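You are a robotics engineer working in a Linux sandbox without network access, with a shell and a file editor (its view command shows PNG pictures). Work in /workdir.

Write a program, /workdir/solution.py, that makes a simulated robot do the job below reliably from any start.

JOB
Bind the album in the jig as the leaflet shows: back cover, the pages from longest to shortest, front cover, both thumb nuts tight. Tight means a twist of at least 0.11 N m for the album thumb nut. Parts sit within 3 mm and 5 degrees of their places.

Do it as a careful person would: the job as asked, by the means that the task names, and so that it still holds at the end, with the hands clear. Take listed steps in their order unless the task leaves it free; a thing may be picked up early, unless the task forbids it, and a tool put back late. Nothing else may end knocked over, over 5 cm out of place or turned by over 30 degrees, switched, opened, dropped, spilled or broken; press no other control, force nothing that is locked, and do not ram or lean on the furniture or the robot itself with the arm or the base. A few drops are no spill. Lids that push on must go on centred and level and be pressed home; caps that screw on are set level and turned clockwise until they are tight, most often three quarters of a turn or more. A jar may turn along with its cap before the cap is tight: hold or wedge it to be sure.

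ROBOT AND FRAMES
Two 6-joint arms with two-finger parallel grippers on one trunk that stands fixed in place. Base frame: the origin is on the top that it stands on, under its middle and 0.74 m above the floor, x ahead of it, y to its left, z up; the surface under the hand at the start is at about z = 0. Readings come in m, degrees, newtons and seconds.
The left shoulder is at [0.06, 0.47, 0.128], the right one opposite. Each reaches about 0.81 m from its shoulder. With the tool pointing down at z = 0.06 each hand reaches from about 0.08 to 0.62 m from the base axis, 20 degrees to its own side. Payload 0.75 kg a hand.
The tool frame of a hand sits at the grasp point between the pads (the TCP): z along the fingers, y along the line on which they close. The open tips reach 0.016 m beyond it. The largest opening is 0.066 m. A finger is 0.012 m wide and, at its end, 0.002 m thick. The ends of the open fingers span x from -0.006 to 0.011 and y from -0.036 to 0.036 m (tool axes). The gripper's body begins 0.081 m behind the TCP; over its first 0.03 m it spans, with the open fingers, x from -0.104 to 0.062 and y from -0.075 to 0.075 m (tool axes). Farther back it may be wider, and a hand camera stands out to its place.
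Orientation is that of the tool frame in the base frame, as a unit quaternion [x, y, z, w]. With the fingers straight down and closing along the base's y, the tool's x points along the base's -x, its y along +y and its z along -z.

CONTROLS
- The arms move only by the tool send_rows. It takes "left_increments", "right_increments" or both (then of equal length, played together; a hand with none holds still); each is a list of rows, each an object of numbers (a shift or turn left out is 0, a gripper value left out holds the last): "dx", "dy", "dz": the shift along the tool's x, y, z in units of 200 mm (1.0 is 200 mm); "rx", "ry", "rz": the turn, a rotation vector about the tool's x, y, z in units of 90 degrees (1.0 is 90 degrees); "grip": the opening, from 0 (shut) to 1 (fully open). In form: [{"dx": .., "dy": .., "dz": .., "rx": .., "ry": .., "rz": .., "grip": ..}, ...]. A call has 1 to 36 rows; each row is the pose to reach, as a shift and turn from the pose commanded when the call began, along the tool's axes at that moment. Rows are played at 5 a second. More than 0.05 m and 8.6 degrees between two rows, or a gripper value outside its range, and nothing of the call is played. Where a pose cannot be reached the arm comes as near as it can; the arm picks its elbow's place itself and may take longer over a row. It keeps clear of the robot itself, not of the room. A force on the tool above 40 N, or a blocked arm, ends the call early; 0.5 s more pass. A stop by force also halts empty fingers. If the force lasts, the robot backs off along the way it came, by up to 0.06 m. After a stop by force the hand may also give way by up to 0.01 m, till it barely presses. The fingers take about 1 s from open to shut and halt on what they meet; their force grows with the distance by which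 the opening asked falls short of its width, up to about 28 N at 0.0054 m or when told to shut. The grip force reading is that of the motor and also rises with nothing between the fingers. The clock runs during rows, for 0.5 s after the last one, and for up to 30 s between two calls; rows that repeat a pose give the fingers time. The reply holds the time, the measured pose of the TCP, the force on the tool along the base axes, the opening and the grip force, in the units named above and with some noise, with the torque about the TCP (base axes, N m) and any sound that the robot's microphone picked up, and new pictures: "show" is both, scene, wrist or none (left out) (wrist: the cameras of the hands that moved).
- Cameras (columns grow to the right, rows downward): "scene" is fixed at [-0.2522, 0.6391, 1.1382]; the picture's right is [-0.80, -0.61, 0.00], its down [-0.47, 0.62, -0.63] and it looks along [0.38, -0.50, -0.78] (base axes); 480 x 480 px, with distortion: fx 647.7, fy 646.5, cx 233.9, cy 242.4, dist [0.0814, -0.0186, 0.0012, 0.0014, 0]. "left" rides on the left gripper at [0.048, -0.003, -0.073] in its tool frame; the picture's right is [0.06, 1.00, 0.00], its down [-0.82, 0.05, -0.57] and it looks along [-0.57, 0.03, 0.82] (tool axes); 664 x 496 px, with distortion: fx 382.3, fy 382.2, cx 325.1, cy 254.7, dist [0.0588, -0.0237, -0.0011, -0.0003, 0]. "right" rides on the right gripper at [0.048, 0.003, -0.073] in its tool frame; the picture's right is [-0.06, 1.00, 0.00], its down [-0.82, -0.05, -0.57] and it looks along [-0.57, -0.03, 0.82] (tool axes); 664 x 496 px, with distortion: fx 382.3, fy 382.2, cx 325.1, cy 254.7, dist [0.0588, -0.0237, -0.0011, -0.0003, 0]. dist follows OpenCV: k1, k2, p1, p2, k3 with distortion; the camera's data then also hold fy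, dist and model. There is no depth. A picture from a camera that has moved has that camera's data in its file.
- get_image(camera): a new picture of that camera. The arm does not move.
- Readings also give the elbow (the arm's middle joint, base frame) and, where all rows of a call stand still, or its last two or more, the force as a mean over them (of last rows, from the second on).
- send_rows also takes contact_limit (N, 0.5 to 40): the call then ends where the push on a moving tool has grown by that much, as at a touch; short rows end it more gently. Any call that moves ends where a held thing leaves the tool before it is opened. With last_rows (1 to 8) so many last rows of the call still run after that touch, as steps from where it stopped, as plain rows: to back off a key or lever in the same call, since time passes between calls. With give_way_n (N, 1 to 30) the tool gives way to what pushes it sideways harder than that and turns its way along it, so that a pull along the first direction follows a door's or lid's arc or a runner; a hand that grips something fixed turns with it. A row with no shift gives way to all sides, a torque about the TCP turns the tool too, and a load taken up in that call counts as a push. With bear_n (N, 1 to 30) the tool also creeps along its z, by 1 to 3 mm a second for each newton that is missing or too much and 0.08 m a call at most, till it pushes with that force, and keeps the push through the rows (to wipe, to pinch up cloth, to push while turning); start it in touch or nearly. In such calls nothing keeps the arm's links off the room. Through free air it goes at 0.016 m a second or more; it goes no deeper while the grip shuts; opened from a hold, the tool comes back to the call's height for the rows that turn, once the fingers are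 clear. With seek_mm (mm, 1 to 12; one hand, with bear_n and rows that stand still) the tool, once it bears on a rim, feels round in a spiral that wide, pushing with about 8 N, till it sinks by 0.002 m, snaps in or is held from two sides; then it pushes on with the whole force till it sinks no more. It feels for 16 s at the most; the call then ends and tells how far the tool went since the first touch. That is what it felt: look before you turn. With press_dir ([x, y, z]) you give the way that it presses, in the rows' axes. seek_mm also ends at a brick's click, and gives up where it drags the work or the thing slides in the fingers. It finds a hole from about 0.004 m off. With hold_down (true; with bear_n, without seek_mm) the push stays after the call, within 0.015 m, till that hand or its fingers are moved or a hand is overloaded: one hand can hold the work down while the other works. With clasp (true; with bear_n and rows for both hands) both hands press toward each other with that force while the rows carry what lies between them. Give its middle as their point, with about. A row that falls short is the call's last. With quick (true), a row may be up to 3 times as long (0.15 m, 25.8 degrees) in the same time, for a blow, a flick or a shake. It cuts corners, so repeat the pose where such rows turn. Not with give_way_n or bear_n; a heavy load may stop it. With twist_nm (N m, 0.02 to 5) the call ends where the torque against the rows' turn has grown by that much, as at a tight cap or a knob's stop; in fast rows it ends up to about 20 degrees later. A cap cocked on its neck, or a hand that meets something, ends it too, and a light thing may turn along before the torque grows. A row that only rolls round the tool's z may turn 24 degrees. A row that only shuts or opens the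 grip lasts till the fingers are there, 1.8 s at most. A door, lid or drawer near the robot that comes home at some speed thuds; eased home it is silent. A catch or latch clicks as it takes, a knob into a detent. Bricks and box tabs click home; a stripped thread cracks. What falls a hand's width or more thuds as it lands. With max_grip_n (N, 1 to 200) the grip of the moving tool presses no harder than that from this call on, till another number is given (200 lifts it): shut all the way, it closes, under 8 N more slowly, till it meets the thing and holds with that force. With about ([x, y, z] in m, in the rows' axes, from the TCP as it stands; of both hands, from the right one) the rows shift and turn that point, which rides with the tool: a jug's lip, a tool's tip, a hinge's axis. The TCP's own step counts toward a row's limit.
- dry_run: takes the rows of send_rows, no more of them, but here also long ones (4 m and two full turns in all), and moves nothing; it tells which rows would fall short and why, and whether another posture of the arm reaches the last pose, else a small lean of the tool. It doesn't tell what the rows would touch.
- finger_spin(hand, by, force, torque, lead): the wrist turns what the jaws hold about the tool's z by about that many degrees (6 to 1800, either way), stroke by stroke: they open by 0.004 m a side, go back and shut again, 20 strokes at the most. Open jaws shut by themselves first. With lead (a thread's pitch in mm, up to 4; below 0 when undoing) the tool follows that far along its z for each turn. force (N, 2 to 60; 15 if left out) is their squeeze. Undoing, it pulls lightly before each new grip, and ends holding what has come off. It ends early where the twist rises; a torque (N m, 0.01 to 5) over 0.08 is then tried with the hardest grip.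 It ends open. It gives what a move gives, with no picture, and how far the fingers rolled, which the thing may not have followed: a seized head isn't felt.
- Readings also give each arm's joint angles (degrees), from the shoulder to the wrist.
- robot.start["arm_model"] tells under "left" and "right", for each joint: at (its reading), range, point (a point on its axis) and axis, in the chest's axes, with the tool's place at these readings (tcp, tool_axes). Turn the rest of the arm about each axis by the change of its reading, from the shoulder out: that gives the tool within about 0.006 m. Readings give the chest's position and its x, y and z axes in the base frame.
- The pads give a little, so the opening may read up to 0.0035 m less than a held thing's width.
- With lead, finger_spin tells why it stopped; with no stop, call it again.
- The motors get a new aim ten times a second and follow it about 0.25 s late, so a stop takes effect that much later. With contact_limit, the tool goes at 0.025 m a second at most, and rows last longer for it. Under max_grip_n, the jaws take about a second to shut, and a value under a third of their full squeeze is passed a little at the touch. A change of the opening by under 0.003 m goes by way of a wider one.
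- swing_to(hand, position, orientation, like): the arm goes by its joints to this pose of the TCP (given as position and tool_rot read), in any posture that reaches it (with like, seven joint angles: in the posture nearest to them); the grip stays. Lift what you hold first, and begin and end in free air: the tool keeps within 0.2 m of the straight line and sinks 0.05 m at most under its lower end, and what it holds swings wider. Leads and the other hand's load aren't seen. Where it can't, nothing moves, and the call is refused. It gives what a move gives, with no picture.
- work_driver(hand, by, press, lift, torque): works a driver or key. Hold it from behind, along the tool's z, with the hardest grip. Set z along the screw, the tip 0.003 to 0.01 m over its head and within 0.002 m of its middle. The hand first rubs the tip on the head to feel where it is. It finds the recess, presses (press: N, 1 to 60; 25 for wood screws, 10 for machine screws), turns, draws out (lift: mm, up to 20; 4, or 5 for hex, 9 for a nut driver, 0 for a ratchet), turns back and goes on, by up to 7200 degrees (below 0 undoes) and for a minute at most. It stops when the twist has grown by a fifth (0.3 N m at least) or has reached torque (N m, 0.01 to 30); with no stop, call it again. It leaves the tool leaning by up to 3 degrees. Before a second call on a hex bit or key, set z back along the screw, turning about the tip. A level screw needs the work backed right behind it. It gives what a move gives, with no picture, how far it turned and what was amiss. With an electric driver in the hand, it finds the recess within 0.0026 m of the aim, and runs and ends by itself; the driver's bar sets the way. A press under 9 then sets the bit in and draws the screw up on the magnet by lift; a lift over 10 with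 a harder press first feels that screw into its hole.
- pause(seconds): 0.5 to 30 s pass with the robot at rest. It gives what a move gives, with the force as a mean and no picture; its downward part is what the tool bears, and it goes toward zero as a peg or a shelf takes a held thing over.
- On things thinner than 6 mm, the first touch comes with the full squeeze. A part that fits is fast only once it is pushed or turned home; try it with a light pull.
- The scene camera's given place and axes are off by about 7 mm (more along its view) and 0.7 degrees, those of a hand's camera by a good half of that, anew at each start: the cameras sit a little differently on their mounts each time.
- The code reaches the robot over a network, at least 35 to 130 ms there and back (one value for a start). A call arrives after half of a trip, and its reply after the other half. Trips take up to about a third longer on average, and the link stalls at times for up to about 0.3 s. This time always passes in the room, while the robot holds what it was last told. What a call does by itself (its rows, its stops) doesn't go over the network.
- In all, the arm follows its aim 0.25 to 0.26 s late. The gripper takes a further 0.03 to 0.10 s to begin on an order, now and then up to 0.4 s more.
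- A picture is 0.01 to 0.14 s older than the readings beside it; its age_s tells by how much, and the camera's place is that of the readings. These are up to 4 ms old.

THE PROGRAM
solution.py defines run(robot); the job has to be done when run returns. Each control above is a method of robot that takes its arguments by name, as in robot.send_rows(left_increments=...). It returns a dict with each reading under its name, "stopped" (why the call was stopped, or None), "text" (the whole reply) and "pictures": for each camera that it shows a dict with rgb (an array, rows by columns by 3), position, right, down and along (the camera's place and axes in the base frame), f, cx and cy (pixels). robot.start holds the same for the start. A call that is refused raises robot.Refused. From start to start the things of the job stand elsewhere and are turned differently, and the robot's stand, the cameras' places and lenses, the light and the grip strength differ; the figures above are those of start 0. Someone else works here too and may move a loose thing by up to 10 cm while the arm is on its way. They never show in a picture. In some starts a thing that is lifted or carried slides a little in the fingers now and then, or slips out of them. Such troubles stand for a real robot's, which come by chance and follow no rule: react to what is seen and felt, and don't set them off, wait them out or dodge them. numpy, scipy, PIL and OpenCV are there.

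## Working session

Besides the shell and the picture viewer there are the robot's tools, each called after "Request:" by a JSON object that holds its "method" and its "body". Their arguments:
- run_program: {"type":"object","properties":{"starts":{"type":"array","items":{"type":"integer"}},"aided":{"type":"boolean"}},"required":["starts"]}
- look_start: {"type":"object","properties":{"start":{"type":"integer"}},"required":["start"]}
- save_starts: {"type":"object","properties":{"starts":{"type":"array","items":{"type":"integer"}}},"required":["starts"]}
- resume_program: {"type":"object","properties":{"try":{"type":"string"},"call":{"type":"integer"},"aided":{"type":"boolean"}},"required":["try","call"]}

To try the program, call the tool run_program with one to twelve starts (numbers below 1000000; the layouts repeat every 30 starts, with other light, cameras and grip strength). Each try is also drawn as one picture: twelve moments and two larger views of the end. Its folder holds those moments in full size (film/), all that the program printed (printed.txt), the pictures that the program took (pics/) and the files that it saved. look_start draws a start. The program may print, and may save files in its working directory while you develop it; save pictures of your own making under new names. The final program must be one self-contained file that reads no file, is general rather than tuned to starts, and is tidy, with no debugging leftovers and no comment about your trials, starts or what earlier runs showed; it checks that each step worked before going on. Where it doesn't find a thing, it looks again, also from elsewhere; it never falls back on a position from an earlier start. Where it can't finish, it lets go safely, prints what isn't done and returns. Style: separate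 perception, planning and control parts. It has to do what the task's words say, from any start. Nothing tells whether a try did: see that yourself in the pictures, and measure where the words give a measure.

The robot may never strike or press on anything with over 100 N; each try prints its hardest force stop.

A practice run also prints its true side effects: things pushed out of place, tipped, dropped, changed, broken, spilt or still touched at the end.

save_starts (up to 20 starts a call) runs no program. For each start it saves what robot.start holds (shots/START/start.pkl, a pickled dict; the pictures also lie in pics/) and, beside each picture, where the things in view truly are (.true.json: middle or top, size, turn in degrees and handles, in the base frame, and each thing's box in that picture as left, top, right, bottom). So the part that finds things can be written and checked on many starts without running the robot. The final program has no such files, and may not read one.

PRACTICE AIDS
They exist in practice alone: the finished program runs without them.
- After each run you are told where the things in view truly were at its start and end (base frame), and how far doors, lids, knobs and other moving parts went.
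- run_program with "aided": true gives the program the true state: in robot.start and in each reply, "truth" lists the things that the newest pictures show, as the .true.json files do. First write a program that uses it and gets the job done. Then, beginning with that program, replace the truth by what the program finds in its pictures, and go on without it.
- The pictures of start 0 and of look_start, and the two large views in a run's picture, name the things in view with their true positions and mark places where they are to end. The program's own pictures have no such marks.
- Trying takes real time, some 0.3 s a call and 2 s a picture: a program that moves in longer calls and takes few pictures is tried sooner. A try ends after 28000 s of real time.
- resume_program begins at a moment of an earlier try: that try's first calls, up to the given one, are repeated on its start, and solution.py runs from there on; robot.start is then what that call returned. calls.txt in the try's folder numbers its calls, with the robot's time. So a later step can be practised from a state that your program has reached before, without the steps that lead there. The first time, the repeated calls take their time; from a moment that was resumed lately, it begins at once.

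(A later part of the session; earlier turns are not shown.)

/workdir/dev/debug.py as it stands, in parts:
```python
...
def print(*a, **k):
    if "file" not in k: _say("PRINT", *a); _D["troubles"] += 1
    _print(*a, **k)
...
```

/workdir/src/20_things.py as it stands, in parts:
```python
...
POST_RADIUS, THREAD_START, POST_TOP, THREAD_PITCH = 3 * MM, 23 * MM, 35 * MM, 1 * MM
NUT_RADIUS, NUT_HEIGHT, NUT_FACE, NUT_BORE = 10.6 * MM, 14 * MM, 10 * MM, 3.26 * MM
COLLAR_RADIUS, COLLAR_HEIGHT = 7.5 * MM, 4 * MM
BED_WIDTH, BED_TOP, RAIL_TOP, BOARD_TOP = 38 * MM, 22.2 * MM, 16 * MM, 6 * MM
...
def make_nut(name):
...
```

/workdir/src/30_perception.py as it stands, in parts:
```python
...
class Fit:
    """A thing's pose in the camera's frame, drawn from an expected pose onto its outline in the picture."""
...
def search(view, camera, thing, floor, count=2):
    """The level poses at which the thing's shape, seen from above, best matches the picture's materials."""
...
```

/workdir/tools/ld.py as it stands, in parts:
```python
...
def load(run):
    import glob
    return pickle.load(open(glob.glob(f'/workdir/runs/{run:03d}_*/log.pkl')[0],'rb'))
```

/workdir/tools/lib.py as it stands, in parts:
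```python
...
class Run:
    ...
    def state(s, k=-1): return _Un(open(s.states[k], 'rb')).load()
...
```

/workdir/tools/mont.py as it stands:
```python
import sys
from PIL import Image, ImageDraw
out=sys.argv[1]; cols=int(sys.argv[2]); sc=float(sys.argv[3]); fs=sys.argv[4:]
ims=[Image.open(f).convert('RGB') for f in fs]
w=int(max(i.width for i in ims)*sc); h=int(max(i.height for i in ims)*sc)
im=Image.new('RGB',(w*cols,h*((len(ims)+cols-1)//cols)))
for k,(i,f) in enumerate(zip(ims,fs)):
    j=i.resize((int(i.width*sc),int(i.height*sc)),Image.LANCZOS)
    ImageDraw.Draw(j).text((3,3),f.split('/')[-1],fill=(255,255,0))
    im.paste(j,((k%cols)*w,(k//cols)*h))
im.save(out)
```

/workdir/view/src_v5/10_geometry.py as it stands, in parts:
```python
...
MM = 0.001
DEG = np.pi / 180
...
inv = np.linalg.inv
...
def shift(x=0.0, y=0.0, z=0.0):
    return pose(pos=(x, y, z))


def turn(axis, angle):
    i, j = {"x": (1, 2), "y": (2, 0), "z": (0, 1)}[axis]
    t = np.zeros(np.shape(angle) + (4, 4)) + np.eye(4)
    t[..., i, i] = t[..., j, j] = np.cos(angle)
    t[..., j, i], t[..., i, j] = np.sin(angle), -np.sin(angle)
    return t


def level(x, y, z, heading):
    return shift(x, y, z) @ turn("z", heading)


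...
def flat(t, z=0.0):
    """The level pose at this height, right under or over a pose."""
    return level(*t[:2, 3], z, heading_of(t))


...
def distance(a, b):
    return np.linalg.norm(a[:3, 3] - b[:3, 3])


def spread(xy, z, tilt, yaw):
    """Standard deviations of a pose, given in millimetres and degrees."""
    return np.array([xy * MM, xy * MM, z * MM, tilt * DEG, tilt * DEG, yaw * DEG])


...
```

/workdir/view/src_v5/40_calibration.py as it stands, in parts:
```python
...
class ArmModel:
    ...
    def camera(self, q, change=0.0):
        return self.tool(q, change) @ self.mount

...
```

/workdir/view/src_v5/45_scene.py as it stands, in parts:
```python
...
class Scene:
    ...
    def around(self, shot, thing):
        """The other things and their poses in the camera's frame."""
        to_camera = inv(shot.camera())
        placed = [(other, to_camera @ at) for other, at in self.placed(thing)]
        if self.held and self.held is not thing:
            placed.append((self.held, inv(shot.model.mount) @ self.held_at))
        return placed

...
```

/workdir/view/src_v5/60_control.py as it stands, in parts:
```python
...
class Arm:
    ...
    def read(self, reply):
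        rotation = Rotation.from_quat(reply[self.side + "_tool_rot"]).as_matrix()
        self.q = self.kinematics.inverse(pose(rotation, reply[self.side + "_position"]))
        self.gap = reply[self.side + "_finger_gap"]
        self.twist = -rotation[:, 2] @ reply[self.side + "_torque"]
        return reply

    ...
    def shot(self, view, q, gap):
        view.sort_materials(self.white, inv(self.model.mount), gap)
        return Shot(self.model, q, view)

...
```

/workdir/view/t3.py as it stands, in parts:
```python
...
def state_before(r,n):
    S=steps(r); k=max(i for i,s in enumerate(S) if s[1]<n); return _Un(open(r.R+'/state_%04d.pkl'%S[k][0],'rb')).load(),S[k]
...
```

```bash
cd /workdir && sed -i 's/14 \* MM, 10 \* MM, 3.26 \* MM/14 * MM, 10.05 * MM, 3.26 * MM/' src/20_things.py && cat > view/t8.py <<'E'
exec(open('view/t3.py').read().split("if __name__")[0])
def hyps(at):
    H=[(at,spread(6,3,1,1)),(at@shift(z=NUT_HEIGHT)@turn('y',np.pi),spread(6,3,1,1))]
    return H+[(at@shift(z=NUT_RADIUS)@turn('z',h*DEG)@turn('y',np.pi/2)@shift(z=-NUT_HEIGHT/2),np.r_[3*MM,6*MM,6*MM,20*DEG,2*DEG,1*DEG]) for h in range(0,360,45)]
def test(label,sh,sc,P):
    nut=make_nut('n'); cam=sh.camera(); o=[x for x in sc.around(sh,None) if not x[0].is_round]
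    s=[(s,p) for s,p in search(sh.view,cam,nut,BOARD_TOP,4) if distance(flat(p),flat(P))<0.015]
    if not s: return
    t=time.time(); fs=[Fit(sh.view,nut,inv(cam)@at,d,o,(20,12,6,3,2)) for at,d in hyps(s[0][1])]
    k=2+np.argmax([f.share for f in fs[2:]])
    print(label,'d%3.0f s%.2f'%(distance(cam,P)/MM,s[0][0]),' | '.join('%.2f %3d'%(f.share,f.count) for f in (fs[0],fs[1],fs[k])),(cam@fs[k].at)[:3,2],'%.1fs'%(time.time()-t))
if __name__=='__main__':
  r=Run('033_start81'); b=r.state(-1)
  for n in range(128,147): test('side %d'%n,r.shot(n,b),b.scene,level(0.215,-0.307,0.006,0))
  for tag in '71 72 73 74 75 76 77 80 82 83 84'.split():
    r=Run('033_start'+tag); L=open(r.R+'/log.txt').read()
    n0=[int(m[1]) for m in re.finditer(r'p(\d+)\] PICK \w+ thumb',L)][0]
    b,S=state_before(r,n0+1); nut=b.to_do[0]
    for n in (1,2,6,7,n0+1,n0+2): test('up %s/%3d'%(tag,n),r.shot(n,b),b.scene,nut.pose)
E
python3 view/t8.py
```

```text
side 128 d247 s0.37 0.44  34 | 0.41  39 | 0.92  44 [ 0.48 -0.88 -0.04] 0.8s
side 129 d223 s0.63 0.49  44 | 0.46  44 | 0.77  59 [ 0.47 -0.88  0.01] 0.8s
side 130 d211 s0.71 0.61  52 | 0.41  39 | 0.93  84 [ 0.46 -0.89 -0.02] 1.0s
side 136 d280 s0.61 0.50  42 | 0.56  47 | 0.93  43 [ 0.42 -0.91  0.02] 1.1s
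up 71/  1 d333 s0.76 0.90  88 | 0.42  42 | 0.61  59 [ 0.82  0.58 -0.04] 0.9s
up 71/  2 d357 s0.67 0.94  60 | 0.53  35 | 0.83  20 [ 0.76  0.65 -0.03] 0.9s
up 71/ 76 d170 s0.84 0.95  97 | 0.96  52 | 0.77  40 [-0.68  0.73  0.05] 0.9s
up 71/ 77 d130 s0.79 0.96  94 | 0.72  50 | 0.78  66 [ 0.78  0.63 -0.05] 0.9s
up 72/  1 d335 s0.68 0.85  83 | 0.42  41 | 0.60  64 [0.07 1.   0.01] 0.8s
up 72/  2 d321 s0.76 0.86  83 | 0.45  39 | 0.93  43 [ 0.03 -1.   -0.03] 1.0s
up 72/ 77 d175 s0.79 0.93  91 | 0.67  41 | 0.73  38 [ 0.98  0.2  -0.02] 1.0s
up 72/ 78 d133 s0.84 0.96  99 | 0.54  38 | 0.80  43 [ 1.    0.07 -0.04] 0.9s
up 73/  2 d312 s0.76 0.80  76 | 0.46  42 | 0.89  41 [ 0.31 -0.95 -0.03] 0.8s
up 73/ 76 d168 s0.71 0.94  98 | 0.55  39 | 0.74  42 [ 0.98  0.22 -0.03] 0.9s
up 73/ 77 d124 s0.74 0.95 101 | 0.60  41 | 0.76  69 [ 0.73  0.68 -0.02] 1.0s
up 74/  1 d326 s0.63 0.93  91 | 0.47  44 | 0.74  34 [-0.85 -0.53  0.05] 0.9s
up 74/  2 d319 s0.71 0.86  83 | 0.43  39 | 0.83  38 [-0.45 -0.89 -0.02] 1.0s
up 74/ 76 d170 s0.79 0.98  99 | 0.91  51 | 0.81  42 [-0.64  0.77 -0.03] 1.0s
up 74/ 77 d133 s0.79 1.00 103 | 0.67  41 | 0.75  42 [-0.6   0.8  -0.03] 1.1s
up 75/  1 d330 s0.87 0.86  84 | 0.45  43 | 0.78  36 [ 0.95 -0.32 -0.02] 1.0s
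up 75/ 77 d173 s0.74 0.91  93 | 0.49  33 | 0.83  43 [ 0.95 -0.31 -0.03] 1.0s
up 75/ 78 d131 s0.74 0.95  97 | 0.53  37 | 0.73  55 [ 0.7   0.71 -0.02] 1.0s
up 76/  1 d330 s0.72 0.88  67 | 0.38  28 | 0.67  22 [-1.    0.04  0.03] 1.1s
up 76/  2 d314 s0.79 0.74  61 | 0.55  42 | 0.85  68 [ 0.78 -0.63 -0.02] 0.9s
up 76/ 76 d161 s0.89 0.92  93 | 0.58  42 | 0.77  40 [ 0.01  1.   -0.02] 1.1s
up 76/ 77 d125 s0.79 0.97 102 | 0.59  42 | 0.77  62 [-0.99 -0.03  0.14] 1.0s
up 77/  1 d329 s0.50 0.93  89 | 0.36  33 | 0.76  35 [-0.57  0.82 -0.02] 1.0s
up 77/  2 d315 s0.74 0.88  84 | 0.49  45 | 0.83  38 [-0.41 -0.91 -0.03] 1.0s
up 77/ 76 d168 s0.71 0.92  94 | 0.54  38 | 0.79  41 [ 1.   -0.06 -0.02] 1.0s
up 80/  1 d333 s0.45 0.82  82 | 0.43  40 | 0.72  34 [ 0.99  0.1  -0.02] 1.0s
up 80/  2 d309 s0.79 0.88  83 | 0.43  39 | 0.85  39 [ 0.16 -0.99 -0.03] 1.0s
up 80/ 76 d171 s0.71 0.98 102 | 0.93  52 | 0.83  43 [-1.   -0.08  0.05] 1.0s
up 80/ 77 d131 s0.71 0.92  98 | 0.56  39 | 0.83  45 [ 0.98  0.18 -0.02] 1.1s
up 82/  2 d333 s0.76 0.86  84 | 0.42  39 | 0.64  60 [-0.48  0.87  0.05] 1.0s
up 82/ 76 d179 s0.76 0.92  93 | 0.77  44 | 0.75  38 [ 0.98  0.22 -0.03] 1.1s
up 82/ 77 d138 s0.71 0.94  97 | 0.54  38 | 0.74  68 [ 0.64  0.77 -0.02] 0.9s
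up 83/  2 d337 s0.71 0.91  80 | 0.44  28 | 0.71  58 [ 0.77 -0.64 -0.02] 1.0s
up 83/ 76 d172 s0.79 0.94  95 | 0.58  42 | 0.79  41 [ 0.9  -0.43 -0.04] 1.0s
up 83/ 77 d134 s0.79 0.95  99 | 0.58  43 | 0.73  41 [ 0.82 -0.57 -0.03] 1.0s
up 84/ 80 d159 s0.76 0.94  96 | 0.57  39 | 0.79  42 [ 1.    0.09 -0.02] 1.0s
up 84/ 81 d120 s0.66 0.95 105 | 0.59  44 | 0.69  40 [ 1.    0.04 -0.03] 1.0s
```

```bash
cd /workdir && ls runs/033_start81/film | head -20; python3 tools/mont.py view/m.png 2 1.5 start0/pics/000_scene.png $(ls runs/033_start81/film/* | sed -n 6p); python3 - <<'E'
import pickle,glob
s=pickle.load(open(sorted(glob.glob('/workdir/shots/*/start.pkl'))[0],'rb')); print(s['arm_model']['left']['range'])
E
```

```text
00_0s.png
01_54s.png
02_124s.png
03_207s.png
04_287s.png
05_444s.png
06_609s.png
07_883s.png
08_1044s.png
09_1291s.png
10_1507s.png
11_1768s.png
[[-175.0, 175.0], [-104.0, 70.0], [0.0, 0.0], [2.0, 178.0], [-175.0, 175.0], [-105.0, 126.0], [-175.0, 175.0]]
```

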